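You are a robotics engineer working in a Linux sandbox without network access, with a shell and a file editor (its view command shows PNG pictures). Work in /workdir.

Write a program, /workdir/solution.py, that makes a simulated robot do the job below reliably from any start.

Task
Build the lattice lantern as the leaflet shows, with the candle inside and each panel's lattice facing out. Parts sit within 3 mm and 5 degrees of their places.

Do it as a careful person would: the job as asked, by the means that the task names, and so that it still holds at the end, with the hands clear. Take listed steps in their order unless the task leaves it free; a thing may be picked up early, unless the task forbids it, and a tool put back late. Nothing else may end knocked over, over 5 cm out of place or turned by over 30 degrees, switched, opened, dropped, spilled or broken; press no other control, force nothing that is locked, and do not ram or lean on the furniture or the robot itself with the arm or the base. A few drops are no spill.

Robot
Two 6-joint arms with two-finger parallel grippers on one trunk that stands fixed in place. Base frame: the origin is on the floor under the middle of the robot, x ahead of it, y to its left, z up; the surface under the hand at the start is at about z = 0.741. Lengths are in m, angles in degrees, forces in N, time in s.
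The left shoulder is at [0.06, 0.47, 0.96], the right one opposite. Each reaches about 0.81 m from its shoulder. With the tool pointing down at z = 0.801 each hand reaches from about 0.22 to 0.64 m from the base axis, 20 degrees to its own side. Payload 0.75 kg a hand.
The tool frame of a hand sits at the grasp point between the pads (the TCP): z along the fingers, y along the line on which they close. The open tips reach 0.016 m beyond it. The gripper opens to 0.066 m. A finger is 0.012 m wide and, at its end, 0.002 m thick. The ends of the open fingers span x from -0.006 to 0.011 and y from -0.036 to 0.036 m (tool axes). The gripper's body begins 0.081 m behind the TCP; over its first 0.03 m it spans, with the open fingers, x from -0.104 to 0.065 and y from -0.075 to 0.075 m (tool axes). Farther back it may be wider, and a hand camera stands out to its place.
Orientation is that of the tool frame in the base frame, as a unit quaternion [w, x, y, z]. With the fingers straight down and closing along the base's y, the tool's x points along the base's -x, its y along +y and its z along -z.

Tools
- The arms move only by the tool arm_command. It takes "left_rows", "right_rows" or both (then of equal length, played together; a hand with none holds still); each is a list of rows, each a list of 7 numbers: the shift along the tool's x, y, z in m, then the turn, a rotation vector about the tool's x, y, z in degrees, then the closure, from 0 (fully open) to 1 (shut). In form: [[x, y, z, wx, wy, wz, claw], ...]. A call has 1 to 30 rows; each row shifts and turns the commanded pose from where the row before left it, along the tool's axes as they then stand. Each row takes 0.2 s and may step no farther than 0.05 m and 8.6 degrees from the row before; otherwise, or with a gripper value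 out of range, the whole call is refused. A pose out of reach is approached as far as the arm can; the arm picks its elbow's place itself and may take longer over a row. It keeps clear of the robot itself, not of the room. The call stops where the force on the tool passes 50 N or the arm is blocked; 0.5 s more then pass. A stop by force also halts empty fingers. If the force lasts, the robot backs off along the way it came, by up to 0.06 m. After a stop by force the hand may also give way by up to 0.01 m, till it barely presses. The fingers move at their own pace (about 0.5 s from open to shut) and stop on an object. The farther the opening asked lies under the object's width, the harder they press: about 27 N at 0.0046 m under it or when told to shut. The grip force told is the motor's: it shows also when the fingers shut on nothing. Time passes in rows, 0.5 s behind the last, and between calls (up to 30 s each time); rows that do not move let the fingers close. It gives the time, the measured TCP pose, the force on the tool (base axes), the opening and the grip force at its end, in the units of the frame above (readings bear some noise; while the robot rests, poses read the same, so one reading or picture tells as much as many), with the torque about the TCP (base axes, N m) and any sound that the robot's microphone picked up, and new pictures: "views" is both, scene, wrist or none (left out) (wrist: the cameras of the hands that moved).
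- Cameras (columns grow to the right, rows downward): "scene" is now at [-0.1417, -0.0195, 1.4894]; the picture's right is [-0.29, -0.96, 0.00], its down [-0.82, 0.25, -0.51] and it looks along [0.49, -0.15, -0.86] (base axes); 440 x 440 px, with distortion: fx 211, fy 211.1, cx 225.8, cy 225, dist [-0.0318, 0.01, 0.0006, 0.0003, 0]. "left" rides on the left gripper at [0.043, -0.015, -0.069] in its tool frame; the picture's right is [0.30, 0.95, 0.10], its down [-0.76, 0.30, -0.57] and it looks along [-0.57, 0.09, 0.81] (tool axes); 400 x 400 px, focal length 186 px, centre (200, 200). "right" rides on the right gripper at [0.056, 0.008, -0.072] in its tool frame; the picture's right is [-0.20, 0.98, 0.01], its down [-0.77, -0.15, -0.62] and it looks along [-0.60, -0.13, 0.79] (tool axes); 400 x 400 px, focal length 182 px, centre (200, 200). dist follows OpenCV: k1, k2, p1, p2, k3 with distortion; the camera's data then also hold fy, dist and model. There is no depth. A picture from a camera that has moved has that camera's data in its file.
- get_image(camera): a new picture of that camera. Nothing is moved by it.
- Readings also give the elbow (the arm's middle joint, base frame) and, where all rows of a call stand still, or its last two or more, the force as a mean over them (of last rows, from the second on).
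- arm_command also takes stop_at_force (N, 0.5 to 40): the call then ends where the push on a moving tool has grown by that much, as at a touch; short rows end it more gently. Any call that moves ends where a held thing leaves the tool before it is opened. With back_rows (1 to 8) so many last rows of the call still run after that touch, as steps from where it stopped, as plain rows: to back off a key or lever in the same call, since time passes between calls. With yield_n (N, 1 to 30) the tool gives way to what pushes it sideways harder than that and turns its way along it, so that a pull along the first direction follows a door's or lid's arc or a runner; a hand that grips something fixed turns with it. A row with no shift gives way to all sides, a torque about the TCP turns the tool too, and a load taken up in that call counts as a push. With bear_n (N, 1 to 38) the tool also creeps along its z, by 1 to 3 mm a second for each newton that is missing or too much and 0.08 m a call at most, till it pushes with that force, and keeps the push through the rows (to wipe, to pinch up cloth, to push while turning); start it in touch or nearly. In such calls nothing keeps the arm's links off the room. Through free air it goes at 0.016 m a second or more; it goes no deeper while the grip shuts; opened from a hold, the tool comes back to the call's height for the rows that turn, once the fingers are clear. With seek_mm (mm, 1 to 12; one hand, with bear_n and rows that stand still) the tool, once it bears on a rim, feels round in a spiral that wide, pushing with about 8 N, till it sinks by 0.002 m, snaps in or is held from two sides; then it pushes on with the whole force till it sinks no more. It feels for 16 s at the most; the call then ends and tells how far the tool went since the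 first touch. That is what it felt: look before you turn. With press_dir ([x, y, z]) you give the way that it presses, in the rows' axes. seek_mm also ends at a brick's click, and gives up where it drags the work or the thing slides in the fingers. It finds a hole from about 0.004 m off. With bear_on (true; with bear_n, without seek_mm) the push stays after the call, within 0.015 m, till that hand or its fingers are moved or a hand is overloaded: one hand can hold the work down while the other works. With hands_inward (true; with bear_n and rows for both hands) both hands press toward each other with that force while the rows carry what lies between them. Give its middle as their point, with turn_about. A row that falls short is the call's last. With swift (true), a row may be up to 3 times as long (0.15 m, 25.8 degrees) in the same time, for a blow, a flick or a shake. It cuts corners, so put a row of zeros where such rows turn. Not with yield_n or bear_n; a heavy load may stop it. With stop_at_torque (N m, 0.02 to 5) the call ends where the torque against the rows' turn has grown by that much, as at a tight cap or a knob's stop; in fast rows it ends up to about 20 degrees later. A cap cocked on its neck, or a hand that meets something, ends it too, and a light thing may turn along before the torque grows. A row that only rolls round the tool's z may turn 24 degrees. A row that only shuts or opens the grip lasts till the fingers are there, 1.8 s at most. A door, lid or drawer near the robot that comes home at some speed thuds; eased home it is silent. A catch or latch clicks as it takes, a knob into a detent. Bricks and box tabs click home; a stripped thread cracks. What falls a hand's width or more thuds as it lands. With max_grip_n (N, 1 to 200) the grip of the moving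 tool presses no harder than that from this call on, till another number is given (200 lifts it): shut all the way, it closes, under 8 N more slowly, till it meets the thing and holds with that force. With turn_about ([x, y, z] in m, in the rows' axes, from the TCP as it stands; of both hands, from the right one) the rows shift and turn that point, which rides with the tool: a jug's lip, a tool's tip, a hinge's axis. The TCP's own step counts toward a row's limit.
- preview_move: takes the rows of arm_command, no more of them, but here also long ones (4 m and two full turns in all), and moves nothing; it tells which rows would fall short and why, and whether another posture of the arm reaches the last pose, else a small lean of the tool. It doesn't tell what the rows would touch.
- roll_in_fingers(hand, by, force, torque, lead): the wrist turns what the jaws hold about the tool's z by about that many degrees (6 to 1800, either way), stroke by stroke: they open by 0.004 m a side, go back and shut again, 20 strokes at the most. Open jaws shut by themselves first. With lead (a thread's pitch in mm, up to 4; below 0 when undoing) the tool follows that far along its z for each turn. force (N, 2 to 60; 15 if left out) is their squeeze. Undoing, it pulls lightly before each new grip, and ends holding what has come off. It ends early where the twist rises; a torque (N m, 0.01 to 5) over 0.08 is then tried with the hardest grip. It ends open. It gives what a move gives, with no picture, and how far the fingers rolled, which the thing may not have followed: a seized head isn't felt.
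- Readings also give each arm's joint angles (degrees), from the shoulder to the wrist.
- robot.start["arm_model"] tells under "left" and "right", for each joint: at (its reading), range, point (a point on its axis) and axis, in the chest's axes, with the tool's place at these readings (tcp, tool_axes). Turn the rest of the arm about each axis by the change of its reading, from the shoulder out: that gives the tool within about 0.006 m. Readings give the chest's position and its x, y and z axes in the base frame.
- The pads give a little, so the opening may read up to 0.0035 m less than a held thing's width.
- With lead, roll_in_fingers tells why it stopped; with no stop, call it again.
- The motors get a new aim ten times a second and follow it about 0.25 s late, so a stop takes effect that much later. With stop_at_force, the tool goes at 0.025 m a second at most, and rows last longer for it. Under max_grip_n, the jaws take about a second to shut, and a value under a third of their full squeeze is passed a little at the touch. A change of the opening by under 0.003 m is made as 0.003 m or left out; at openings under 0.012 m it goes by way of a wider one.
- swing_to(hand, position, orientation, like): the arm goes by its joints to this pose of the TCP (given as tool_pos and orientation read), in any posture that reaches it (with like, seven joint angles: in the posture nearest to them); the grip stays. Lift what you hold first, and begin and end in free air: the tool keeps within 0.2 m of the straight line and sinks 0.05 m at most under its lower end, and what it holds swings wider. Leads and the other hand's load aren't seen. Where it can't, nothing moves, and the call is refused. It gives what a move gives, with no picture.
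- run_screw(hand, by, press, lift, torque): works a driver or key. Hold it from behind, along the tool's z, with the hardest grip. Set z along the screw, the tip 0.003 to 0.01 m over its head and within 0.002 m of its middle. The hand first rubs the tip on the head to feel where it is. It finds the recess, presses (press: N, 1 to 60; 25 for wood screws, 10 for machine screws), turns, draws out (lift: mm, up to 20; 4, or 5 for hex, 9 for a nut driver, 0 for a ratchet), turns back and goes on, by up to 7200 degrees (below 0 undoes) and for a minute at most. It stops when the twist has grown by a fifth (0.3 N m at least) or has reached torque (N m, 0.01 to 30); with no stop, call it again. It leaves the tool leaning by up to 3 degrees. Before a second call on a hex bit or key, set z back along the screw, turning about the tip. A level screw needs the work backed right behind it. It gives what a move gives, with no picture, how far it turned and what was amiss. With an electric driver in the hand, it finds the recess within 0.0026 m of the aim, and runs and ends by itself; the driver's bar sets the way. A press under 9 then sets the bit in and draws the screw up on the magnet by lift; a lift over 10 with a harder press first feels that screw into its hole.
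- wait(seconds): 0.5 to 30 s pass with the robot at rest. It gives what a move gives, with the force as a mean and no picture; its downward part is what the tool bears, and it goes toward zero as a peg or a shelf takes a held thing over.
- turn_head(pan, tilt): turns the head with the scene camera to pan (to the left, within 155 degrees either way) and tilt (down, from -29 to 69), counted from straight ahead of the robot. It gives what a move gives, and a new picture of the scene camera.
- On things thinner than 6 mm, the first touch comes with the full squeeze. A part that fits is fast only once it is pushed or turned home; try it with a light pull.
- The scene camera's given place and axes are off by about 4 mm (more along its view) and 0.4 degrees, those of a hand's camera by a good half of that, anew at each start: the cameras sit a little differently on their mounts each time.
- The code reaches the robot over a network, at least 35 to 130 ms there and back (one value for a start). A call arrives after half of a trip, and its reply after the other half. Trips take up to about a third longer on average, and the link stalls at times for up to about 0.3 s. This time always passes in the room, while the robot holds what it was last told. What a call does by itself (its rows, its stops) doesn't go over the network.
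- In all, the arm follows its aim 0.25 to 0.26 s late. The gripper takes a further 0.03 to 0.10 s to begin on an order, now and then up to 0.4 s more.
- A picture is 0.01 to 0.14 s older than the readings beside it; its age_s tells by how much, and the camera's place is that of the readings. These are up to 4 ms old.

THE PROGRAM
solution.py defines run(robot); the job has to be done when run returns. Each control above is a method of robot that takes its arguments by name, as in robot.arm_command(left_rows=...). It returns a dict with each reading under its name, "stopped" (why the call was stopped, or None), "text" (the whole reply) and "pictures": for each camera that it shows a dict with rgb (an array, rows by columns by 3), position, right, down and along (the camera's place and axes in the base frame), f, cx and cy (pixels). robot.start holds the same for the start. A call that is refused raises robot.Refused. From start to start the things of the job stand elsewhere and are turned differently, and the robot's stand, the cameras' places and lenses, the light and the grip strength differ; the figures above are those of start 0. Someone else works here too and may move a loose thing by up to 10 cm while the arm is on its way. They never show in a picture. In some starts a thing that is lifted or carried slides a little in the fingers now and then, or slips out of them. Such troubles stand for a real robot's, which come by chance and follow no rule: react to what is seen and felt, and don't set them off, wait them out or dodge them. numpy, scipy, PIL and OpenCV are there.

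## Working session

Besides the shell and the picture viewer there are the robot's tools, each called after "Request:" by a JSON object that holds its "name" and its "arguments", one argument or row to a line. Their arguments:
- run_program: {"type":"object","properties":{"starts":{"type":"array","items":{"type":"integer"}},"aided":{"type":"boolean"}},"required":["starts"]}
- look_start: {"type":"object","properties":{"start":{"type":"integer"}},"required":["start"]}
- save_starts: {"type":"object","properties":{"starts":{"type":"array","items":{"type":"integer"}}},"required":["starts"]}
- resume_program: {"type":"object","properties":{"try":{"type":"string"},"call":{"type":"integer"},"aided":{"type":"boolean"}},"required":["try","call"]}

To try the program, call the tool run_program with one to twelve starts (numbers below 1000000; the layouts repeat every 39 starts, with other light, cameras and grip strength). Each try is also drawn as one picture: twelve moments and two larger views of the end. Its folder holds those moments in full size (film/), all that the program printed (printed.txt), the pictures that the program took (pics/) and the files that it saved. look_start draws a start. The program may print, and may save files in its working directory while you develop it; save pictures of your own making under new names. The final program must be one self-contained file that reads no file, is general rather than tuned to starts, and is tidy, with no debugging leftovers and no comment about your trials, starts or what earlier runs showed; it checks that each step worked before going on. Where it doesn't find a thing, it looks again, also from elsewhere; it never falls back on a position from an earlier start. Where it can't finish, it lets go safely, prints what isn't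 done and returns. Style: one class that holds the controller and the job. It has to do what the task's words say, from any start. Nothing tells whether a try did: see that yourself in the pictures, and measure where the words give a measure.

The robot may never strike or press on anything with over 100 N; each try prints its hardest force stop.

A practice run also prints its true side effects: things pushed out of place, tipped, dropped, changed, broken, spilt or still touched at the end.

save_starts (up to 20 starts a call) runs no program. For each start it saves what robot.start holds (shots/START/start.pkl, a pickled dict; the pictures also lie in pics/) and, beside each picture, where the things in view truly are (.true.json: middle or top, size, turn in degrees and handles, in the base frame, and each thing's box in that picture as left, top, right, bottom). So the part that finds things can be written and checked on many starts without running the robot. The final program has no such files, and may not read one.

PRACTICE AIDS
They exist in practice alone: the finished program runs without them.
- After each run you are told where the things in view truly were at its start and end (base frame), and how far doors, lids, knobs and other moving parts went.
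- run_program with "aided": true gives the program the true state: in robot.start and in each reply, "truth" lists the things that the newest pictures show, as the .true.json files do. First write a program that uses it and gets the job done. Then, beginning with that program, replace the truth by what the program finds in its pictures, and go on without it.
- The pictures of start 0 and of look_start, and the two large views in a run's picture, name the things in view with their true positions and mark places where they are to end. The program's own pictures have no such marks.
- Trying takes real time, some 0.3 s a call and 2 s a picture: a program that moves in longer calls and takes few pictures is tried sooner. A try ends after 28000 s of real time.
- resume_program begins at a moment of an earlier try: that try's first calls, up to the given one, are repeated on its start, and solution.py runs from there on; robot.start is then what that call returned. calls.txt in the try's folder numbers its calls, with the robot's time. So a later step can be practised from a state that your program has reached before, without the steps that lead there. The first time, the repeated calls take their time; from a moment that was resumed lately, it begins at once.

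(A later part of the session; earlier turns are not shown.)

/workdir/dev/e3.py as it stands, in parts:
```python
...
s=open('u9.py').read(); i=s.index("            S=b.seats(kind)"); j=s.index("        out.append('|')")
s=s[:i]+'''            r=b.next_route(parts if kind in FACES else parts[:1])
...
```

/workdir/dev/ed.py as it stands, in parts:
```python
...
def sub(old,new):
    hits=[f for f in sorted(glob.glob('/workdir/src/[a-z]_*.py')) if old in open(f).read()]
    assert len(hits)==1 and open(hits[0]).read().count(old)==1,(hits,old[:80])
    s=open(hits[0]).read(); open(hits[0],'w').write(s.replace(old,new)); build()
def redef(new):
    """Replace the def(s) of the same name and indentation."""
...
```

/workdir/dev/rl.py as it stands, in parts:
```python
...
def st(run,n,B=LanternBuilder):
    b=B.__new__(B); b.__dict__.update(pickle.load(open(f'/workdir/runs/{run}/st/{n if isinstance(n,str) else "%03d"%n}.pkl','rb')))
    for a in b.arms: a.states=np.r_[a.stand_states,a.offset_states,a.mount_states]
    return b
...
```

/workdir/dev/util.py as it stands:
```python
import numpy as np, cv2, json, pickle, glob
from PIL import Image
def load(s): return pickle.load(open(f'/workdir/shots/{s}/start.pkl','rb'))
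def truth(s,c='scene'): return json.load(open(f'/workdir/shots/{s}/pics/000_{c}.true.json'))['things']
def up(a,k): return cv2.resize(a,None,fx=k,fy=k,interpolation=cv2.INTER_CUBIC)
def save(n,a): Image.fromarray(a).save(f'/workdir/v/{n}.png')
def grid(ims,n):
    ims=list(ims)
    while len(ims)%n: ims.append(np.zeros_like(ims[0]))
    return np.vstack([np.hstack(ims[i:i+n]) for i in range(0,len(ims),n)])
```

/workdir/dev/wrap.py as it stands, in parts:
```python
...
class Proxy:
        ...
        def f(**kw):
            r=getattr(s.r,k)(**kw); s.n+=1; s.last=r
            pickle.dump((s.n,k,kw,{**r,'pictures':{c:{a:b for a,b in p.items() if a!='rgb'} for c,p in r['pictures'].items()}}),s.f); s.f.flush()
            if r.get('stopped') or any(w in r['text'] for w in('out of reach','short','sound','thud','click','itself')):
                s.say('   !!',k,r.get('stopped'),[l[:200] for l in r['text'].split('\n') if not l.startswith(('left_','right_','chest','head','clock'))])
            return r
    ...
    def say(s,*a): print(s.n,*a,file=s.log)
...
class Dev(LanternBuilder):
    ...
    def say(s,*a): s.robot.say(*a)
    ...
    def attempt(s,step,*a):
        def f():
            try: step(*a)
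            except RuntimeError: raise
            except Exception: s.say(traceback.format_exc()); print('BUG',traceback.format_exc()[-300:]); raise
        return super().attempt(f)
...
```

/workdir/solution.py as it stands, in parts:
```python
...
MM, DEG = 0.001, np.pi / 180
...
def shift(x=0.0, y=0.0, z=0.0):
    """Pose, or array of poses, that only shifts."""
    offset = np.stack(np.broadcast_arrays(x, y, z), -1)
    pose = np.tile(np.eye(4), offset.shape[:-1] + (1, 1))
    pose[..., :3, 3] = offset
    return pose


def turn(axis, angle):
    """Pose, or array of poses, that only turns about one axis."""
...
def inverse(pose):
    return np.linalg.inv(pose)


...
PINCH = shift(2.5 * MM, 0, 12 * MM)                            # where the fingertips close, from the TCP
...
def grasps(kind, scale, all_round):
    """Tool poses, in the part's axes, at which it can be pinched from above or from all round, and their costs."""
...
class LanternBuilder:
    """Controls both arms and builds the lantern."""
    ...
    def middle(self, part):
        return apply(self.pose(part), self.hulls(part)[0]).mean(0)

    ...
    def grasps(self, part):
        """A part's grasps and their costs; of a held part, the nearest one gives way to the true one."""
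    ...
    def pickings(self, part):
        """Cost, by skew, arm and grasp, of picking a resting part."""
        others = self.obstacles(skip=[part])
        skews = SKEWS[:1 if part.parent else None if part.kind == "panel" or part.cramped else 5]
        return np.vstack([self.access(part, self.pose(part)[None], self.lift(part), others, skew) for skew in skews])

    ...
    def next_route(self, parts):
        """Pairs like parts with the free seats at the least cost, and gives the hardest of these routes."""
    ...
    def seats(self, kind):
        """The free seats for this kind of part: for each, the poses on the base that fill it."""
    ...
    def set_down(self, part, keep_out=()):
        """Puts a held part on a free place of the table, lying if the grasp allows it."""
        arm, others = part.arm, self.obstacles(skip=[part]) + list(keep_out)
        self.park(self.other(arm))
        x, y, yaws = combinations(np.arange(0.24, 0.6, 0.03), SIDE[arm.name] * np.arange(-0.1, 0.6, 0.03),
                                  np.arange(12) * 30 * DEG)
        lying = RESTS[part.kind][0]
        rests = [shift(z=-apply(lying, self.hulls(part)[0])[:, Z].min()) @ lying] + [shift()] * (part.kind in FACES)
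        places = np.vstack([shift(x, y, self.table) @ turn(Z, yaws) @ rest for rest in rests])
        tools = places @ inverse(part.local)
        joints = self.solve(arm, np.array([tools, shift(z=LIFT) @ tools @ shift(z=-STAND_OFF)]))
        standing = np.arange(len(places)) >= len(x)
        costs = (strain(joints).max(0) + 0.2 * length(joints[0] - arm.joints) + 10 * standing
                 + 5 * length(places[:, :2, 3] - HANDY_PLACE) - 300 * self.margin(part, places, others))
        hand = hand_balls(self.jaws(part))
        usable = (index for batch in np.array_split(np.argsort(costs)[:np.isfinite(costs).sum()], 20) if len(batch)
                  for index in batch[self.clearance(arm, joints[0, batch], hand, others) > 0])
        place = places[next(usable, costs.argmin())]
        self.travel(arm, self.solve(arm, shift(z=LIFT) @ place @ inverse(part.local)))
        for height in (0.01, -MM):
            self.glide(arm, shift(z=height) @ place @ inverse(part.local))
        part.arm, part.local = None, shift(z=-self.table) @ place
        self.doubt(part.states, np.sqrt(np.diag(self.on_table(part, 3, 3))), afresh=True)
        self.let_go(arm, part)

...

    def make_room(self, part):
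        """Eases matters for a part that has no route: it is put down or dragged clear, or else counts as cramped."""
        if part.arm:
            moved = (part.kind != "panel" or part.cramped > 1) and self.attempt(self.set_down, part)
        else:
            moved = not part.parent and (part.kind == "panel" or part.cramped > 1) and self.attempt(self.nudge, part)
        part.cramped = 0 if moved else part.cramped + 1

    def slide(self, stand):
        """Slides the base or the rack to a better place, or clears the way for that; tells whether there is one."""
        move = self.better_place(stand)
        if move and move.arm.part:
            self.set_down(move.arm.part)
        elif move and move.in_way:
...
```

View /workdir/v/s85_hand2.png

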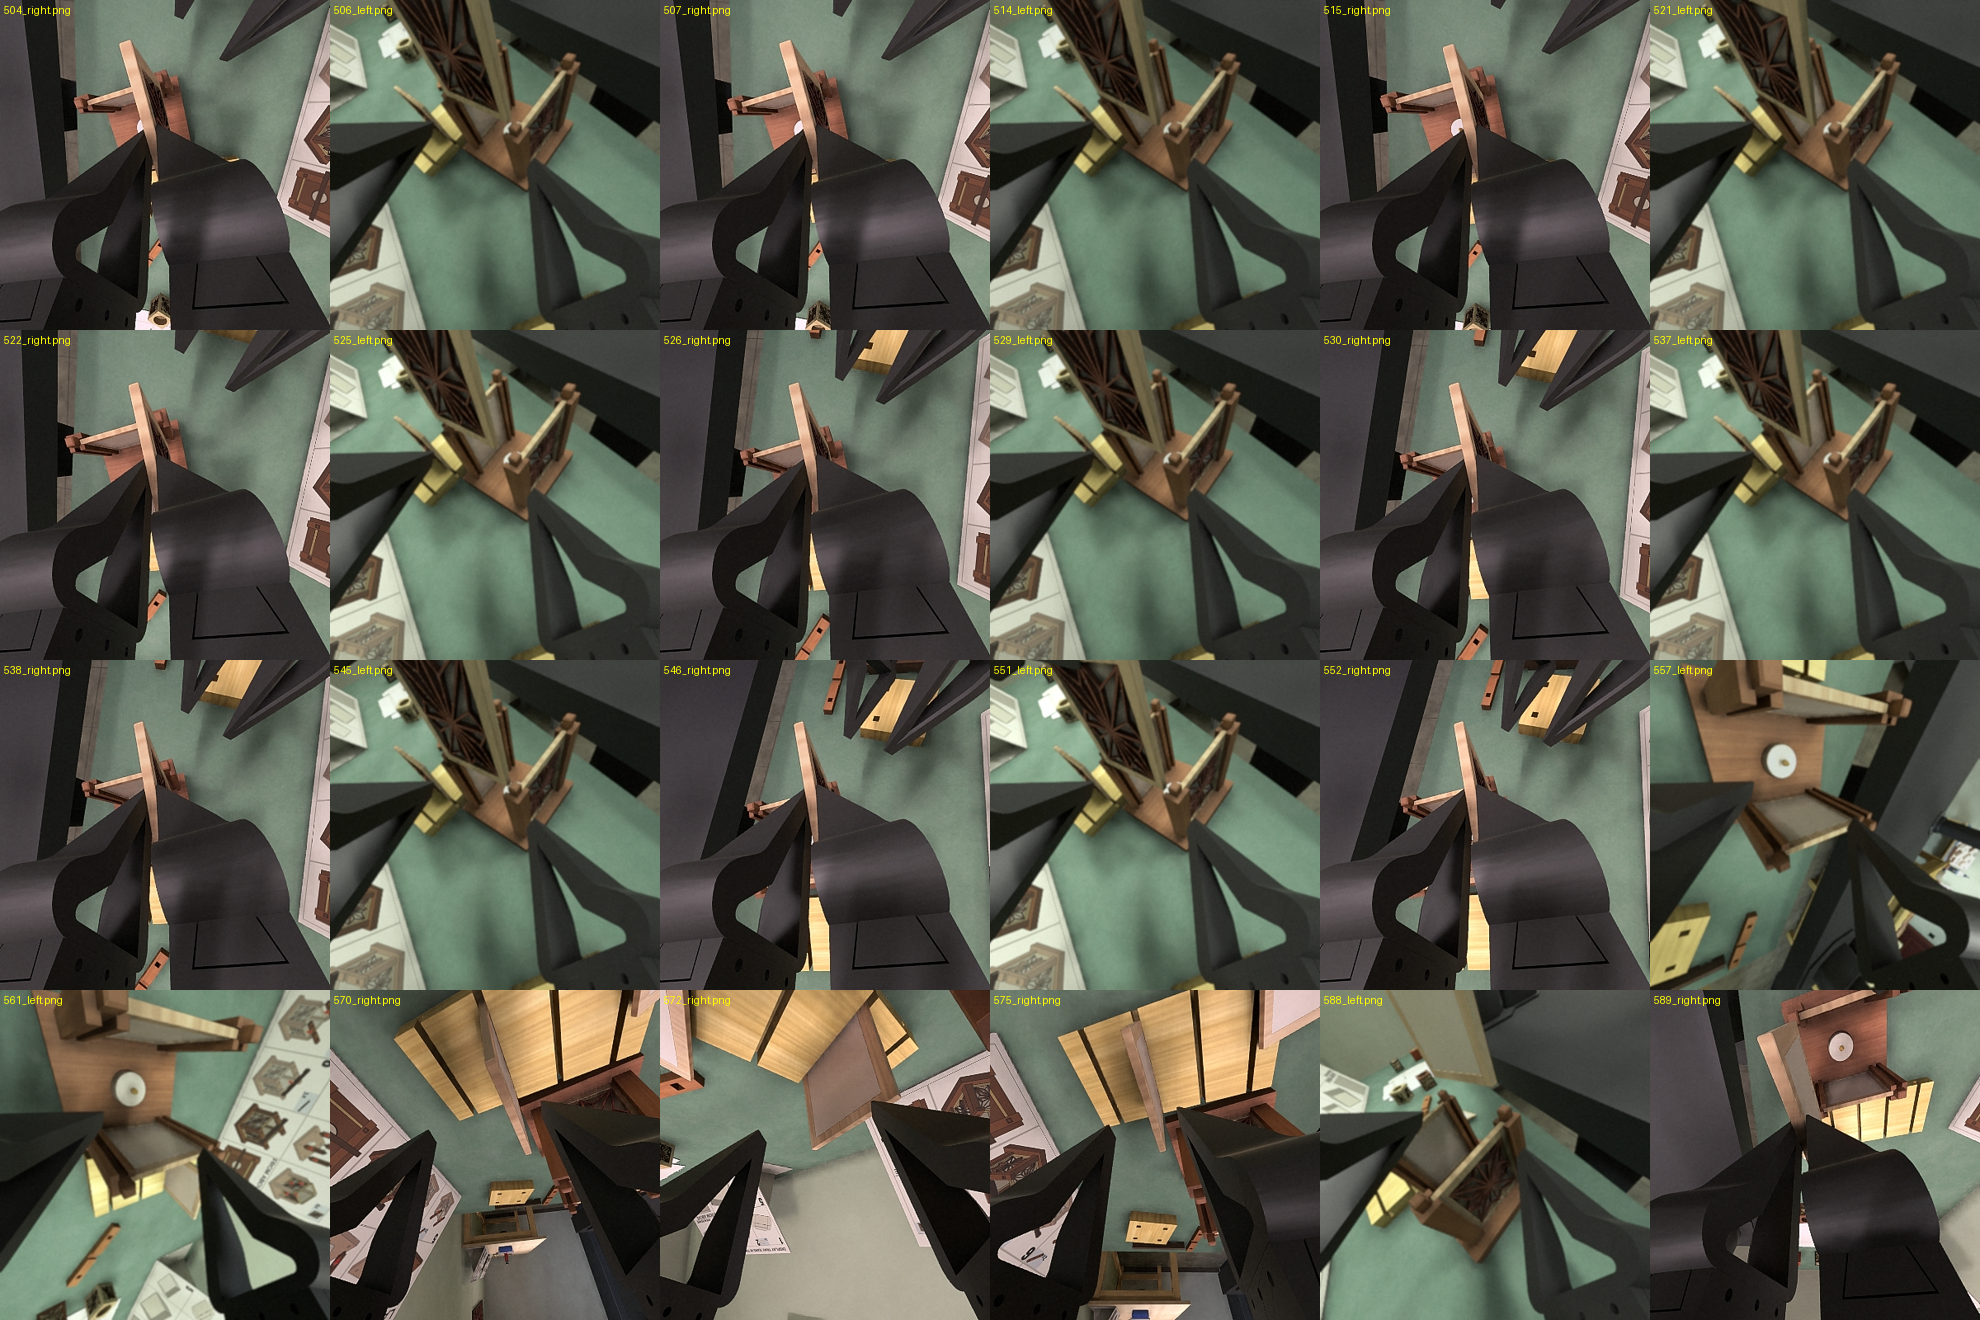

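```bash
cd /workdir && grep -n "    def \|^class " src/b_see.py; sed -n '/^class Part/,/^class LanternBuilder/p' src/b_see.py; sed -n '/    def landings/,$p' src/b_see.py; sed -n '/    def detect/,/    def landings/p' src/b_see.py | head -70; grep -n "fallen\|last_seen\|cramped" src/*.py | cut -c1-170
```

```text
3:class LanternBuilder:
6:    def __init__(self, robot):
22:    def new_states(self, deviations):
30:    def doubt(self, states, deviations, afresh=False):
37:    def new_arm(self, name):
46:    def new_part(self, kind, parent=None, local=None, deviations=np.zeros(6)):
55:    def list_parts(self):
66:    def all_of(self, kind):
69:    def family(self, part):
72:    def located(self):
75:    def other(self, arm):
79:    def tool(arm, joints=None):
84:    def solve(arm, tools):
88:    def eye(self, camera):
93:    def pose(self, part):
99:    def is_read(part):
104:    def shape(part):
107:    def hulls(self, part):
110:    def middle(self, part):
113:    def tool_motion(self, arm):
120:    def part_motion(self, part):
134:    def seen_motion(self, part, arm):
141:    def correct(self, change):
158:    def screens(self):
162:    def picture(self, camera, shot):
172:    def in_view(self, picture, points):
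181:    def edges_of(self, part, frame):
189:    def sight(self, picture, members):
201:    def sights(self, pictures, members, least):
205:    def align(self, sights, prior):
226:    def fit_edges(picture, view, edges, prior, step):
254:    def track(self, picture, part):
284:    def read_faces(self, picture, part):
305:    def reframe(self, part, change):
311:    def refit(self, part, pictures, prior, turns=QUARTERS[:1]):
326:    def observe(self, arm, shot, leave=()):
343:    def table_map(self, picture, image, height=0.0):
348:    def segment(self, picture):
366:    def detect(self, picture, part):
384:        def colour_match(places):
415:    def relief(self):
424:    def clues(self, picture, part):
435:    def landings(self, pictures, part, place, count=150000):
443:        def landed(poses, sunk):
448:        def match(poses, blur):
476:    def told_tool(name, reply):
481:    def read(self, reply):
    def landings(self, pictures, part, place, count=150000):
        """Poses in which a fallen part may lie or lean near a place, bred to match the pictures, the best first."""
        random, heights, clues = self.random, self.relief(), [self.clues(picture, part) for picture in pictures]
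        middle = shift(*-self.hulls(part)[0].mean(0))
        edges = balanced(self.edges_of(part, middle), 60)
        core = thinned(edges[:, :3] - 3 * MM * (edges[:, 6:9] + edges[:, 9:12]), 24)
        hull = apply(middle, np.vstack([box_points(bounds, 0.012) for bounds in self.hulls(part)]))

        def landed(poses, sunk):
            points = apply(poses, hull)
            gap = (points[..., Z] - self.table - self.on_map(heights, points)).min(1)
            return shift(z=gap.clip(-sunk, 0.1 * sunk) - gap) @ poses

        def match(poses, blur):
            total = 0
            for picture, (likeness, strange) in zip(pictures, clues):
                soft = Record(focal=picture.focal, centre=picture.centre, edges=cv2.GaussianBlur(strange, (0, 0), blur))
                views = inverse(picture.eye) @ poses
                coloured = lookup(likeness, project(soft, apply(views, core))).mean(1)
                total += (edge_match(soft, views, edges) + 0.02) * coloured
            for decoy in part.decoys:
                total *= 1 - 0.5 * (length(poses[:, :2, 3] - decoy) < 0.035)
            return total * (self.on_map(self.room.distances, apply(poses, core))[..., 1] > 0.01).mean(1)

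        tilts = random.normal(0, random.choice([0, 0, 20, 20, 60], count)) * DEG
        spots, yaws = random.normal(place[:2], 0.085, (count, 2)), random.uniform(-np.pi, np.pi, count)
        poses = shift(*spots.T, 1) @ turn(Z, yaws) @ turn(Y, tilts) @ random.choice(RESTS[part.kind], count)
        batches = [landed(batch, 0) for batch in np.split(poses, 50)]
        for kept, blur in ((3000, 3), (1500, 2), (1000, 1.2), (600, 0.6)):
            scores = np.hstack([match(batch, blur) for batch in batches])
            poses, scores = np.vstack(batches)[np.argsort(-scores)[:kept]], -np.sort(-scores)[:kept]
            for _ in range(18000 // kept):
                tried = landed(poses @ twist(random.laplace(0, blur * spread(0.9, 1.2), (kept, 6))), 0.02)
                gains = (match(tried, blur) - scores).clip(0)
                poses[gains > 0], scores = tried[gains > 0], scores + gains
            batches = [poses]
        return poses[np.argsort(-scores)] @ middle

    # ------------------------------------------------------------------------ readings

    @staticmethod
    def told_tool(name, reply):
        pose = shift(*reply[f"{name}_tool_pos"])
        pose[:3, :3] = Rotation.from_quat(np.roll(reply[f"{name}_orientation"], -1)).as_matrix()
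        return pose

    def read(self, reply):
        """Takes over a reply's readings; the tool's pose sharpens the rounded joint angles."""
        for arm in self.arms:
            mirror = -SIDE[arm.name]
            joints = np.delete(reply[f"{arm.name}_joint angles"], 2) * [mirror, 1, 1, mirror, 1, mirror] * DEG
            frames = arm.shoulder @ links(joints)
            weights = np.array([8, 8, 8, 1, 1, 1])
            jacobian = weights[:, None] * joint_twists(inverse(frames[-1]) @ frames)
            error = weights * between(frames[-1], self.told_tool(arm.name, reply))
            arm.joints = joints + np.linalg.solve(jacobian.T @ jacobian + np.eye(6), jacobian.T @ error)
            arm.opening = reply[f"{arm.name}_width"]

    def detect(self, picture, part):
        """Searches a picture for a lost part, with all it carries, that stands on the table.

        Gives the best score, and the local pose and the growth that belong to it.
        """
        colour, bare, known = self.segment(picture)
        ground, family = np.maximum(bare, 0.7 * known), self.family(part)
        unlike = np.min([length((colour[..., :2] - np.float32(COLOURS[kind])) / np.float32([0.16, 0.5]))
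                         for kind in {member.kind for member in family}], 0)
        likeness = np.exp(-0.5 * unlike ** 2) * (1 - bare) * (1 - known)
        frames = [member.local if member.parent else np.eye(4) for member in family]
        edges = np.vstack([self.edges_of(member, frame) for member, frame in zip(family, frames)])
        core = thinned(edges[:, :3] - 3 * MM * (edges[:, 6:9] + edges[:, 9:12]), 70)
        upper = thinned(edges[np.minimum(edges[:, 8], edges[:, 11]) > -0.5], 110)
        rim = box_points(self.hulls(part)[0] + [[-0.017], [0.017]], 0.025)
        rim = rim[rim[:, Z] == np.unique(rim[:, Z])[1]]
        view = inverse(picture.eye) @ shift(z=self.table)

        def colour_match(places):
            away = 0 if part.last_seen is None else length(places[:, :2, 3] - part.last_seen) / 0.3
            return (lookup(likeness, project(picture, apply(view @ places, core))).mean(1) / (1 + away ** 4)
                    * lookup(ground, project(picture, apply(view @ places, rim))).mean(1))

        likely = cv2.blur(self.table_map(picture, likeness, self.hulls(part)[0, :, Z].mean()), (3, 3))
        for x, y in part.decoys:
            likely[np.hypot(GRID_X[:, None] - x, GRID_Y - y) < 0.035] = 0
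        spots = np.argwhere(likely[:120:2, ::2] > 0.15) * 2
        best = (0, None, 0)
        if not len(spots):
            return best
        index, yaws = combinations(np.arange(len(spots)), np.arange(0, 360 if family[5:] else 180, 7.5) * DEG)
        places = shift(GRID_X[spots[index, 0]], GRID_Y[spots[index, 1]]) @ turn(Z, yaws)
        scores = np.hstack([colour_match(chunk) for chunk in np.array_split(places, len(places) // 4000 + 1)])
        places = places[np.argsort(-scores)[:2500]]
        scores = colour_match(places) * (0.3 + edge_match(picture, view @ places, upper))
        prior = np.diag([*spread((7, 7, 0), (0, 0, 5)) ** 2, self.covariance[1, 1]])
        for _ in range(8):
            place = places[scores.argmax()]
            scores[length(between(place, places) / spread(16, 12)) < 1] = -1
            part.local = place
            sight = self.sight(picture, family)
            part.local = None
            if len(sight[2]) > 12:
                step, score = self.align([sight], prior)
                score *= colour_match(place @ grown(step[None]))[0]
                if score > best[0]:
                    best = (score, place @ twist(step), step[6])
        return best

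    def relief(self):
        """Map of how high the known parts stand over the table."""
        heights = np.zeros(GRID, np.float32)
        for pose, bounds in self.obstacles():
            points = apply(pose, box_points(bounds, 0.7 * CELL))
            cells = ((points[:, :2] - [GRID_X[0], GRID_Y[0]]) / CELL).round().astype(int).clip(0, np.array(GRID) - 1)
            np.maximum.at(heights, tuple(cells.T), points[:, Z] - self.table)
        return heights

    def clues(self, picture, part):
        """How much each pixel looks like a lost part, and the edges that no known part accounts for."""
        colour, bare, known = self.segment(picture)
        unlike = length((colour[..., :2] - np.float32(COLOURS[part.kind])) / np.float32([0.3, 0.8]))
        strange = np.ones(bare.shape, np.uint8)
        for other in self.located():
            columns, rows = trace(*self.sight(picture, [other]))[0].round().astype(int).T
            strange[rows, columns] = 0
        return (np.exp(-0.5 * unlike ** 2) * (1 - bare) * (1 - 0.15 * known),
                picture.edges * cv2.erode(strange, np.ones((3, 3)))[..., None])

    def landings(self, pictures, part, place, count=150000):
src/b_see.py:50:                      fitted=False, fallen=False, states=self.new_states(deviations), sightings=0, misses=0, rounds=0,
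src/b_see.py:51:                      cramped=0, facing=np.zeros(2), last_seen=None, decoys=[], watched_from=[], fumbles=[])
src/b_see.py:270:        resting = not (part.parent or part.arm or part.fallen)
src/b_see.py:282:        part.sightings, part.misses, part.last_seen = part.sightings + 1, 0, self.middle(part)[:2]
src/b_see.py:385:            away = 0 if part.last_seen is None else length(places[:, :2, 3] - part.last_seen) / 0.3
src/b_see.py:436:        """Poses in which a fallen part may lie or lean near a place, bred to match the pictures, the best first."""
src/c_move.py:208:        return np.array(HANDLING[part.kind].widths[:1 + part.fallen]) * MM * self.scale
src/c_move.py:220:        return self.mouth(part.kind) + HOVER if part.parent is self.base else LIFT * (1 + part.fallen)
src/c_move.py:224:        tools, costs = grasps(part.kind, self.scale, part.fallen or part in self.stands)
src/c_move.py:234:        Each time that a part has proved too cramped, the hand's generous outline may come nearer to other things.
src/c_move.py:237:        hand, least = hand_balls(self.jaws(part), FINE if rise else 0.03), max(1 - 3 * part.cramped, -5) * MM
src/c_move.py:255:        skews = SKEWS[:1 if part.parent else None if part.kind == "panel" or part.cramped else 5]
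src/c_move.py:260:        key = part.kind, part.fallen
src/c_move.py:263:            balls, reach = apply(grasps(part.kind, self.scale, part.fallen)[0], centres), radii + radii[:, None]
src/d_job.py:16:        """Takes a fallen part's pose from several pictures of a place, if it shows there."""
src/d_job.py:58:        places = [part.last_seen] * (part.last_seen is not None) + SEARCH_PLACES
src/d_job.py:65:        """Looks for a part round a place on the table, for a fallen one from all sides; tells whether it is there."""
src/d_job.py:68:        if not part.fallen:
src/d_job.py:136:                self.find(root, by_head=len(root.decoys) < 2 and not root.fallen)
src/d_job.py:141:            prior, needed = (self.jolted(root), CERTAIN) if root.fallen else (self.on_table(root, 5, 5), CONVINCING)
src/d_job.py:214:        part.grasp, part.local, part.cramped = grasp, inverse(grasp), 0
src/d_job.py:234:        part.fitted, part.fallen, part.last_seen = False, True, self.middle(part)[:2]
src/d_job.py:341:        """Eases matters for a part that has no route: it is put down or dragged clear, or else counts as cramped."""
src/d_job.py:343:            moved = (part.kind != "panel" or part.cramped > 1) and self.attempt(self.set_down, part)
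src/d_job.py:345:            moved = not part.parent and (part.kind == "panel" or part.cramped > 1) and self.attempt(self.nudge, part)
src/d_job.py:346:        part.cramped = 0 if moved else part.cramped + 1
src/d_job.py:519:        first = min(parts, key=lambda part: (part.parent is not self.base, part.rounds, not part.fallen))
src/d_job.py:523:            part.fallen |= part.rounds > 2 and not part.parent
```

```bash
cd /workdir/dev && cat rl.py | head -60; cat ed.py; nproc; ls -d ../runs/035_*; grep -h "insert panel\|pick panel\|pass panel" ../runs/035_start7*/log.txt | head -24; grep -l "set down panel" ../runs/0[23]*/log.txt
```

```text
from wrap import *
from util import save,grid
from PIL import Image
def calls(run):
    f=open(f'/workdir/runs/{run}/calls.pkl','rb'); L=[]
    while True:
        try: L.append(pickle.load(f))
        except Exception: return L
def st(run,n,B=LanternBuilder):
    b=B.__new__(B); b.__dict__.update(pickle.load(open(f'/workdir/runs/{run}/st/{n if isinstance(n,str) else "%03d"%n}.pkl','rb')))
    for a in b.arms: a.states=np.r_[a.stand_states,a.offset_states,a.mount_states]
    return b
def plot(series,xr,yr,w=500,h=330,title=''):
    im=np.full((h,w,3),255,np.uint8); f=lambda x,y:(int((x-xr[0])/(xr[1]-xr[0])*w),int(h-(y-yr[0])/(yr[1]-yr[0])*h))
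    for r,ax in((xr,0),(yr,1)):
        s=10**np.floor(np.log10((r[1]-r[0])/3)); s*=2 if (r[1]-r[0])/s>12 else 1
        for v in np.arange(np.ceil(r[0]/s),r[1]/s)*s:
            a,b=(f(v,yr[0]),f(v,yr[1])) if ax==0 else (f(xr[0],v),f(xr[1],v)); cv2.line(im,a,b,(150,)*3 if abs(v)<1e-9 else (225,)*3); cv2.putText(im,'%g'%round(v,4),(a[0]+1,a[1]-2),0,.35,(0,0,0))
    for (x,y),c in zip(series,[(220,0,0),(0,0,220),(0,150,0),(200,130,0)]):
        for p in zip(x,y): cv2.circle(im,f(*np.clip(p,-1e4,1e4)),1,c,-1)
    cv2.putText(im,title,(40,14),0,.5,(0,0,0)); return im
def shots(run):
    L=[(n,kw['camera'],r['pictures'][kw['camera']]) for n,k,kw,r in calls(run) if k=='get_image']
    F=sorted((f for f in glob.glob(f'/workdir/runs/{run}/pics/*.png')),key=lambda f:int(os.path.basename(f).split('_')[0]))[-len(L):]
    return {n:(c,p,f) for (n,c,p),f in zip(L,F)}
def shot(S,n): c,p,f=S[n]; assert c in f; return {**p,'rgb':np.array(Image.open(f).convert('RGB'))}
def overlay(b,pic,k=1,parts=None):
    im=cv2.resize(pic.rgb.clip(0,255).astype(np.uint8),None,fx=k,fy=k,interpolation=cv2.INTER_CUBIC)
    for p in b.located() if parts is None else parts:
        _,v,e=b.sight(pic,[p])
        for u in trace(pic,v,e)[0][::2]:
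            x,y=((u+.5)*k-.5).round().astype(int); im[y,x]=(255,0,255) if p.misses else (0,255,255)
    return im
def view(run,ns,k=1,cols=3,raw=False):
    S=shots(run); ims=[]
    for n in ns:
        n=min(S,key=lambda m:abs(m-n)); c=S[n][0]; s=shot(S,n)
        if c=='scene': im=cv2.resize(s['rgb'][40:280,90:400],(int(400*k),int(400*k)),interpolation=cv2.INTER_CUBIC)
        else: b=st(run,n); im=overlay(b,b.picture(b.arms[c=='right'],s),k,[] if raw else None)
        cv2.putText(im,f'{n} {c}',(4,14),0,.5,(255,255,0)); ims.append(im)
    save('a',grid(ims,min(cols,len(ims))))
import glob
def sub(old,new):
    hits=[f for f in sorted(glob.glob('/workdir/src/[a-z]_*.py')) if old in open(f).read()]
    assert len(hits)==1 and open(hits[0]).read().count(old)==1,(hits,old[:80])
    s=open(hits[0]).read(); open(hits[0],'w').write(s.replace(old,new)); build()
def redef(new):
    """Replace the def(s) of the same name and indentation."""
    import re
    new=new.strip('\n')+'\n'; ind=re.match(' *',new).group(); name=re.search(r'def (\w+)\(',new).group(1)
    pat=re.compile(r'^%sdef %s\(.*\n(?:(?:%s .*)?\n)*'%(ind,name,ind),re.M)
    for f in sorted(glob.glob('/workdir/src/[a-z]_*.py')):
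        s=open(f).read(); m=pat.search(s)
        if m:
            tail=len(m.group())-len(m.group().rstrip('\n'))
            open(f,'w').write(s[:m.start()]+new+'\n'*(tail-1)+s[m.end():]); return build()
    raise KeyError(name)
def undef(name,ind='    '):
    redef(ind+'def %s(): XX'%name); sub(ind+'def %s(): XX\n\n'%name+('' if ind else '\n'),'')
def build(): open('/workdir/dev/lantern.py','w').write(''.join(open(f).read() for f in sorted(glob.glob('/workdir/src/[a-z]_*.py'))))
2
../runs/035_start63
../runs/035_start66
../runs/035_start67
../runs/035_start68
../runs/035_start69
../runs/035_start70
../runs/035_start71
../runs/035_start72
../runs/035_start73
../runs/035_start74
../runs/035_start75
../runs/035_start76
288  pick panel 4 right tilt 12 [  0.    0.  101.7] skew 0
297  insert panel 4 right [ -0.  -52.3  22.1]
338  pick panel 3 right tilt 0 [  0.    0.  100.6] skew 0
347  insert panel 3 right [-52.3   0.   22.1]
385  pick panel 1 right tilt 0 [  0.    0.  100.6] skew 0
396  insert panel 1 right [ 0.  52.3 22.1]
440  pick panel 2 right tilt 0 [  0.    0.  100.6] skew 0
452  insert panel 2 right [52.3 -0.  22.1]
274  pick panel 4 right tilt 12 [  0.    0.  101.5] skew 0
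284  insert panel 4 right [52.2 -0.  22.1]
319  pick panel 3 right tilt 24 [  0.    0.  102.3] skew 0
329  insert panel 3 right [ -0.  -52.2  22.1]
367  pick panel 1 right tilt 0 [  0.    0.  100.3] skew 0
378  insert panel 1 right [ 0.  52.2 22.1]
411  pick panel 2 right tilt 0 [  0.    0.  100.3] skew 0
421  insert panel 2 right [-52.2   0.   22.1]
305  pick panel 4 right tilt 12 [  0.    0.  101.7] skew 0
315  insert panel 4 right [ -0.  -52.3  22.1]
347  pick panel 3 right tilt 12 [  0.    0.  101.7] skew 0
358  insert panel 3 right [-52.3   0.   22.1]
396  pick panel 1 right tilt 0 [  0.    0.  100.6] skew 0
405  insert panel 1 right [ 0.  52.3 22.1]
440  pick panel 2 right tilt 0 [  0.    0.  100.6] skew 0
453  insert panel 2 right [52.3 -0.  22.1]
../runs/028_start24/log.txt
```

```bash
cd /workdir/dev && cp -r ../src ../src_v7 && cp ../solution.py final_036.py && cat > t_turn.py <<'EOF'
from rl import *
import sys,re
def cases(runs):
    for run in runs:
        for line in open(f'/workdir/runs/{run}/log.txt'):
            if ' insert panel' in line:
                n=int(line.split()[0]); ns=sorted(int(f[:-4]) for f in os.listdir(f'/workdir/runs/{run}/st') if f[0].isdigit())
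                yield run,min(m for m in ns if m>n)
def load(run,n):
    b=st(run,n); e=st(run,'end'); b.room=e.room; b.shared=SH
    for p in b.parts: p.__dict__.setdefault('cramped',0)
    return b
SH={}
def show(r): return '   none    ' if r is None else '%5.1f/%d legs'%(r.cost,len(r.legs))
if __name__=='__main__':
  for run,n in cases(sys.argv[1:]):
    for ang in (-25,25):
        b=load(run,n); p=[a.part for a in b.arms if a.part][0]
        p.local=PINCH@turn(Y,ang*DEG)@inverse(PINCH)@p.local
        t=time.process_time(); r0=b.next_route([p]); t0=time.process_time()-t
        r1=r0
        if r0 is None or r0.cost>10: p.fallen=True; r1=b.next_route([p])
        print(run,n,ang,len(b.seats('panel')),show(r0),'|',show(r1),'%.1f %.1f'%(t0,time.process_time()-t-t0),flush=True)
EOF
ls -d ../runs/0[23]*_start7 ../runs/0[23]*_start46; timeout 550 python t_turn.py 035_start70 035_start71 035_start72 $(basename $(ls -d ../runs/0[23]*_start46 | tail -1))
```

```text
../runs/021_start7
../runs/022_start7
../runs/031_start46
035_start70 301 -25 4   2.9/1 legs |   2.9/1 legs 1.2 0.0
035_start70 301 25 4   0.1/1 legs |   0.1/1 legs 1.1 0.0
035_start70 350 -25 3   0.4/1 legs |   0.4/1 legs 0.9 0.0
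035_start70 350 25 3   0.4/1 legs |   0.4/1 legs 0.9 0.0
035_start70 399 -25 2   0.8/1 legs |   0.8/1 legs 0.8 0.0
035_start70 399 25 2   0.4/1 legs |   0.4/1 legs 0.4 0.0
035_start70 456 -25 1    none     |  11.6/3 legs 0.6 5.6
035_start70 456 25 1   0.4/1 legs |   0.4/1 legs 0.2 0.0
035_start71 288 -25 4   4.0/1 legs |   4.0/1 legs 0.9 0.0
035_start71 288 25 4   0.1/1 legs |   0.1/1 legs 0.9 0.0
035_start71 333 -25 3    none     |  12.0/3 legs 0.8 1.8
035_start71 333 25 3   0.0/1 legs |   0.0/1 legs 0.8 0.0
035_start71 382 -25 2   0.4/1 legs |   0.4/1 legs 0.3 0.0
035_start71 382 25 2   0.4/1 legs |   0.4/1 legs 0.6 0.0
035_start71 424 -25 1   0.4/1 legs |   0.4/1 legs 0.1 0.0
035_start71 424 25 1    none     |  11.6/3 legs 0.5 1.2
035_start72 319 -25 4   4.0/1 legs |   4.0/1 legs 0.9 0.0
035_start72 319 25 4   0.1/1 legs |   0.1/1 legs 0.9 0.0
035_start72 361 -25 3   4.0/1 legs |   4.0/1 legs 0.8 0.0
035_start72 361 25 3   0.1/1 legs |   0.1/1 legs 0.9 0.0
035_start72 409 -25 2   0.4/1 legs |   0.4/1 legs 0.8 0.0
035_start72 409 25 2   0.4/1 legs |   0.4/1 legs 0.3 0.0
035_start72 457 -25 1    none     |  11.6/3 legs 0.6 1.4
035_start72 457 25 1   0.4/1 legs |   0.4/1 legs 0.2 0.0
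031_start46 294 -25 4   4.0/1 legs |   4.0/1 legs 1.0 0.0
031_start46 294 25 4   0.3/1 legs |   0.3/1 legs 1.0 0.0
031_start46 352 -25 3   0.1/1 legs |   0.1/1 legs 0.5 0.0
031_start46 352 25 3    none     |  12.3/3 legs 1.0 2.3
031_start46 395 -25 2    none     |  12.9/3 legs 0.8 1.9
031_start46 395 25 2    none     |  13.7/3 legs 0.8 2.0
031_start46 450 -25 1   2.6/1 legs |   2.6/1 legs 0.2 0.0
031_start46 450 25 1    none     |  12.9/3 legs 0.7 1.6
```

```bash
cd /workdir && sed -n 254,342p src/b_see.py; sed -n '/^def strain/,/^def /p' src/a_head.py; grep -n "STOPS\b.*=\|LOWEST.*=\|HIGHEST.*=" src/a_head.py; grep -B12 -A30 "set down panel" runs/028_start24/log.txt | grep -v "confirm\|refit" | cut -c1-150 | head -50
```

```text
    def track(self, picture, part):
        """Measures a part, with all that is fitted to it, in a hand's newest picture, and updates the estimate.

        Where a thing on the table doesn't match, the estimate is loosened so that the next picture can mend it.
        """
        family = self.family(part)
        _, view, edges = sight = self.sight(picture, [part] + [child for child in family[1:] if child.fitted])
        if len(edges) < 15:
            return
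        motion = self.seen_motion(part, picture.camera)
        prior = motion @ self.covariance @ motion.T
        step = np.zeros(7)
        if np.sqrt(np.trace(prior[:3, :3])) * picture.focal > length(view[:3, 3]):
            step, _ = self.align([self.sight(picture, family) if family[1:] else sight], prior)
            edges = edges[in_frame(picture, trace(picture, view @ twist(step), edges)[0])]
        fit = self.fit_edges(picture, view, edges, prior, step) if len(edges) >= 15 else None
        resting = not (part.parent or part.arm or part.fallen)
        if not fit or fit.support < (0.8 if resting else 0.58) or fit.surprise > 30:
            part.misses += len(edges) > 25
            if resting and len(edges) > 25:
                self.doubt(part.states, np.sqrt(np.diag(self.on_table(part, 4, 3))))
                self.doubt(picture.camera.states, 0.1 * ARM_ERRORS * (part in self.stands))
            return
        gain = self.covariance @ motion.T @ np.linalg.inv(np.eye(7) + fit.information @ prior)
        self.covariance -= gain @ fit.information @ motion @ self.covariance
        self.covariance = (self.covariance + self.covariance.T) / 2
        self.correct(gain @ fit.pull)
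        picture.eye = self.eye(picture.camera)
        part.sightings, part.misses, part.last_seen = part.sightings + 1, 0, self.middle(part)[:2]

    def read_faces(self, picture, part):
        """Weighs which faces are dark in the middle (groove, lattice), and turns the model to suit."""
        depth, inner, border, axes = FACES[part.kind]
        heights, across = combinations(np.linspace(0.3, 0.82, 10) * self.hulls(part).max(),
                                       np.r_[-border, np.linspace(-inner, inner, 5), border] * self.scale * MM)
        patch = np.column_stack([np.full(len(across), (depth + 0.3) * self.scale * MM), across, heights])
        for axis, side in itertools.product(axes, (1, -1)):
            view = inverse(picture.eye) @ self.pose(part) @ QUARTERS[axis + 1 - side]
            toward = inverse(view)[:3, 3] - patch.mean(0)
            pixels = project(picture, apply(view, patch)).reshape(10, 7, 2)
            rows = self.in_view(picture, apply(picture.eye @ view, patch)).reshape(10, 7).all(1)
            rows &= length(pixels[:, 0] - pixels[:, -1]) > 8
            if rows.sum() >= 3 and toward[X] > max(0.4 * abs(toward[Y]), 0.2 * length(toward)):
                light = lookup(picture.colour[..., 1], pixels)[rows]
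                darker = np.median(light[:, [0, -1]].min(1) - light[:, 1:-1].mean(1))
                part.facing[axis] += side * np.clip((darker - 0.2) * 4, -0.7, 0.7)
        x, y = part.facing < 0
        quarters = 2 * y if part.kind == "panel" else [[0, 3], [1, 2]][int(x)][int(y)]
        part.facing = np.roll(abs(part.facing), quarters)
        self.reframe(part, QUARTERS[quarters])

    def reframe(self, part, change):
        """Moves a part's own axes, and its uncertainty with them."""
        part.local = part.local @ change
        self.covariance[part.states] = adjoint(inverse(change)) @ self.covariance[part.states]
        self.covariance[:, part.states] = self.covariance[:, part.states] @ adjoint(inverse(change)).T

    def refit(self, part, pictures, prior, turns=QUARTERS[:1]):
        """Seeks a part's pose anew in several pictures at once, near each of some turns; gives the score."""
        prior, start, best, found = np.pad(prior, (0, 1)), part.local, 0, part.local
        members = [member for member in self.family(part) if member is part or member.fitted or len(turns) > 1]
        part.sightings += 1
        for guess in turns:
            part.local = start @ guess
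            if sights := self.sights(pictures, members, 8):
                step, score = self.align(sights, prior)
                if score > best:
                    best, found = score, part.local @ twist(step)
        part.local = found if best > CONVINCING else start
        self.doubt(part.states, np.minimum(np.sqrt(np.diag(prior)[:6]), spread(0.8, 1)), afresh=True)
        return best

    def observe(self, arm, shot, leave=()):
        """Updates the estimate from a picture of this hand's camera, leaving some parts out."""
        arm.jitter = np.zeros(6)
        self.doubt(arm.jitter_states, spread(0.2, 0.05), afresh=True)
        self.doubt(arm.stand_states, spread(0.07, 0))
        picture = self.picture(arm, shot)
        roots = [part for part in self.located() if not part.parent]
        for root in sorted(roots, key=lambda part: (part not in self.stands, -len(self.sight(picture, [part])[2]))):
            for part in self.family(root):
                if part not in leave and (part.sightings or part in self.stands or root.kind == "rack"):
                    self.track(picture, part)
                if root.misses:
                    break
        return picture

    # ------------------------------------------------------------------------ searching

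def strain(joints):
    """Cost of a posture: it grows toward the joints' limits and is infinite past them."""
    room = np.minimum(joints - LOWEST, HIGHEST - joints)
    ease = np.array([10, 10, 35, 15, 15, 10]) * DEG
    return np.where((room > 0).all(-1), 2 * ((1 - room / ease).clip(0) ** 2).sum(-1), np.inf)


def finger_span(z):
152:LOWEST = np.array([-170, -98, 23, -168, 14, -171]) * DEG
153:HIGHEST = np.array([170, 67, 170, 168, 122, 171]) * DEG
154:STOPS = LOWEST - 4 * DEG, HIGHEST + 3 * DEG
817   detect base 1 left 0.02 [366.1 -19.1]
819    missed left handle 1:1
819   detect base 1 left 0.02 [594.   38.9]
821    missed left rail 1:1
821   detect base 1 left 0.02 [386.8  84.9]
823   detect base 1 left 0.04 [521.1 -22.8]
825   detect base 1 left 0.01 [337.1  11.2]
827   detect base 1 left 0.00 [397.6 360. ]
829   detect base 1 left 0.00 [205.6 306.2]
831   detect base 1 left 0.02 [496.9 -42.1]
833   detect base 1 left 0.01 [ 216.9 -196.7]
833 PRINT Trouble: base 1 is nowhere to be seen
840  set down panel 4 [360. -50.]
841 PRINT Not fitted: panel 1, panel 3, panel 4, rail 1, rail 2, handle 1
841 END fitted 6 cpu 268
```

```bash
cd /workdir/dev && cat > e23.py <<'EOF'
from ed import *
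redef('''
    def make_room(self, part):
        """Eases matters for a part that has no route: it is put down or dragged clear, or else counts as cramped.

        A held panel stands badly on its edge, so the other hand may first take it from all round, like a fallen one.
        """
        if part.arm:
            part.fallen |= part.kind == "panel"
            moved = (part.kind != "panel" or part.cramped > 1) and self.attempt(self.set_down, part)
        else:
            moved = not part.parent and (part.kind == "panel" or part.cramped > 1) and self.attempt(self.nudge, part)
        part.cramped = 0 if moved else part.cramped + 1
''')
sub('''        place = places[next(usable, costs.argmin())]
''','''        choice = next(usable, costs.argmin())
        place = places[choice]
''')
sub('''        part.arm, part.local = None, shift(z=-self.table) @ place
''','''        part.arm, part.local = None, shift(z=-self.table) @ place
        part.last_seen, part.fallen = self.middle(part)[:2], part.fallen or bool(standing[choice])
''')
sub('''        """Puts a held part on a free place of the table, lying if the grasp allows it."""''',
    '''        """Puts a held part on a free place of the table: lying if the grasp allows it, as a standing one may fall."""''')
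EOF
python e23.py && python lint.py; cat > inj.py <<'EOF'
from wrap import *
class Awk(Dev):
    """Development only: picks each panel with a grasp from which no seat can be reached."""
    def next_route(s,parts):
        r=super().next_route(parts); s.awk=False
        if r: s.say('  route',r.part.name,'%.1f'%r.cost,len(r.legs))
        if r and r.part.kind=='panel' and r.part.parent and r.part.parent.kind=='rack':
            p=r.part; costs=s.pickings(p)[0]; tools=s.grasps(p)[0]; keep=p.parent,p.local
            for k in np.argsort(costs,axis=None)[:60]:
                h,g=np.unravel_index(k,costs.shape)
                if costs[h,g]>4: break
                if abs((tools[g]@PINCH)[0,3])>.005: continue
                a=s.arms[h]; p.arm,p.parent,p.local,a.part=a,None,inverse(tools[g]),p
                bad=LanternBuilder.next_route(s,[p]) is None
                p.arm=a.part=None; p.parent,p.local=keep
                if bad: r.legs=[(a,tools[g],None)]; s.awk=True; break
        return r
    def insert(s,p):
        if s.awk: s.say(' AWKWARD',p.name); s.awk=False; return
        return super().insert(p)
EOF
cat > sol_inj.py <<'EOF'
import sys; sys.path.insert(0,'/workdir/dev')
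import wrap,inj
def run(robot): wrap.run(robot,inj.Awk,limit=6000)
EOF
timeout 280 python fake.py 7 | tail -3; cp sol_inj.py ../solution.py
```

```text
func run
func __init__
long detect 47
undefined {'trouble'}
2000 lines; 0 over 120; max 120
300 27.955375069
```

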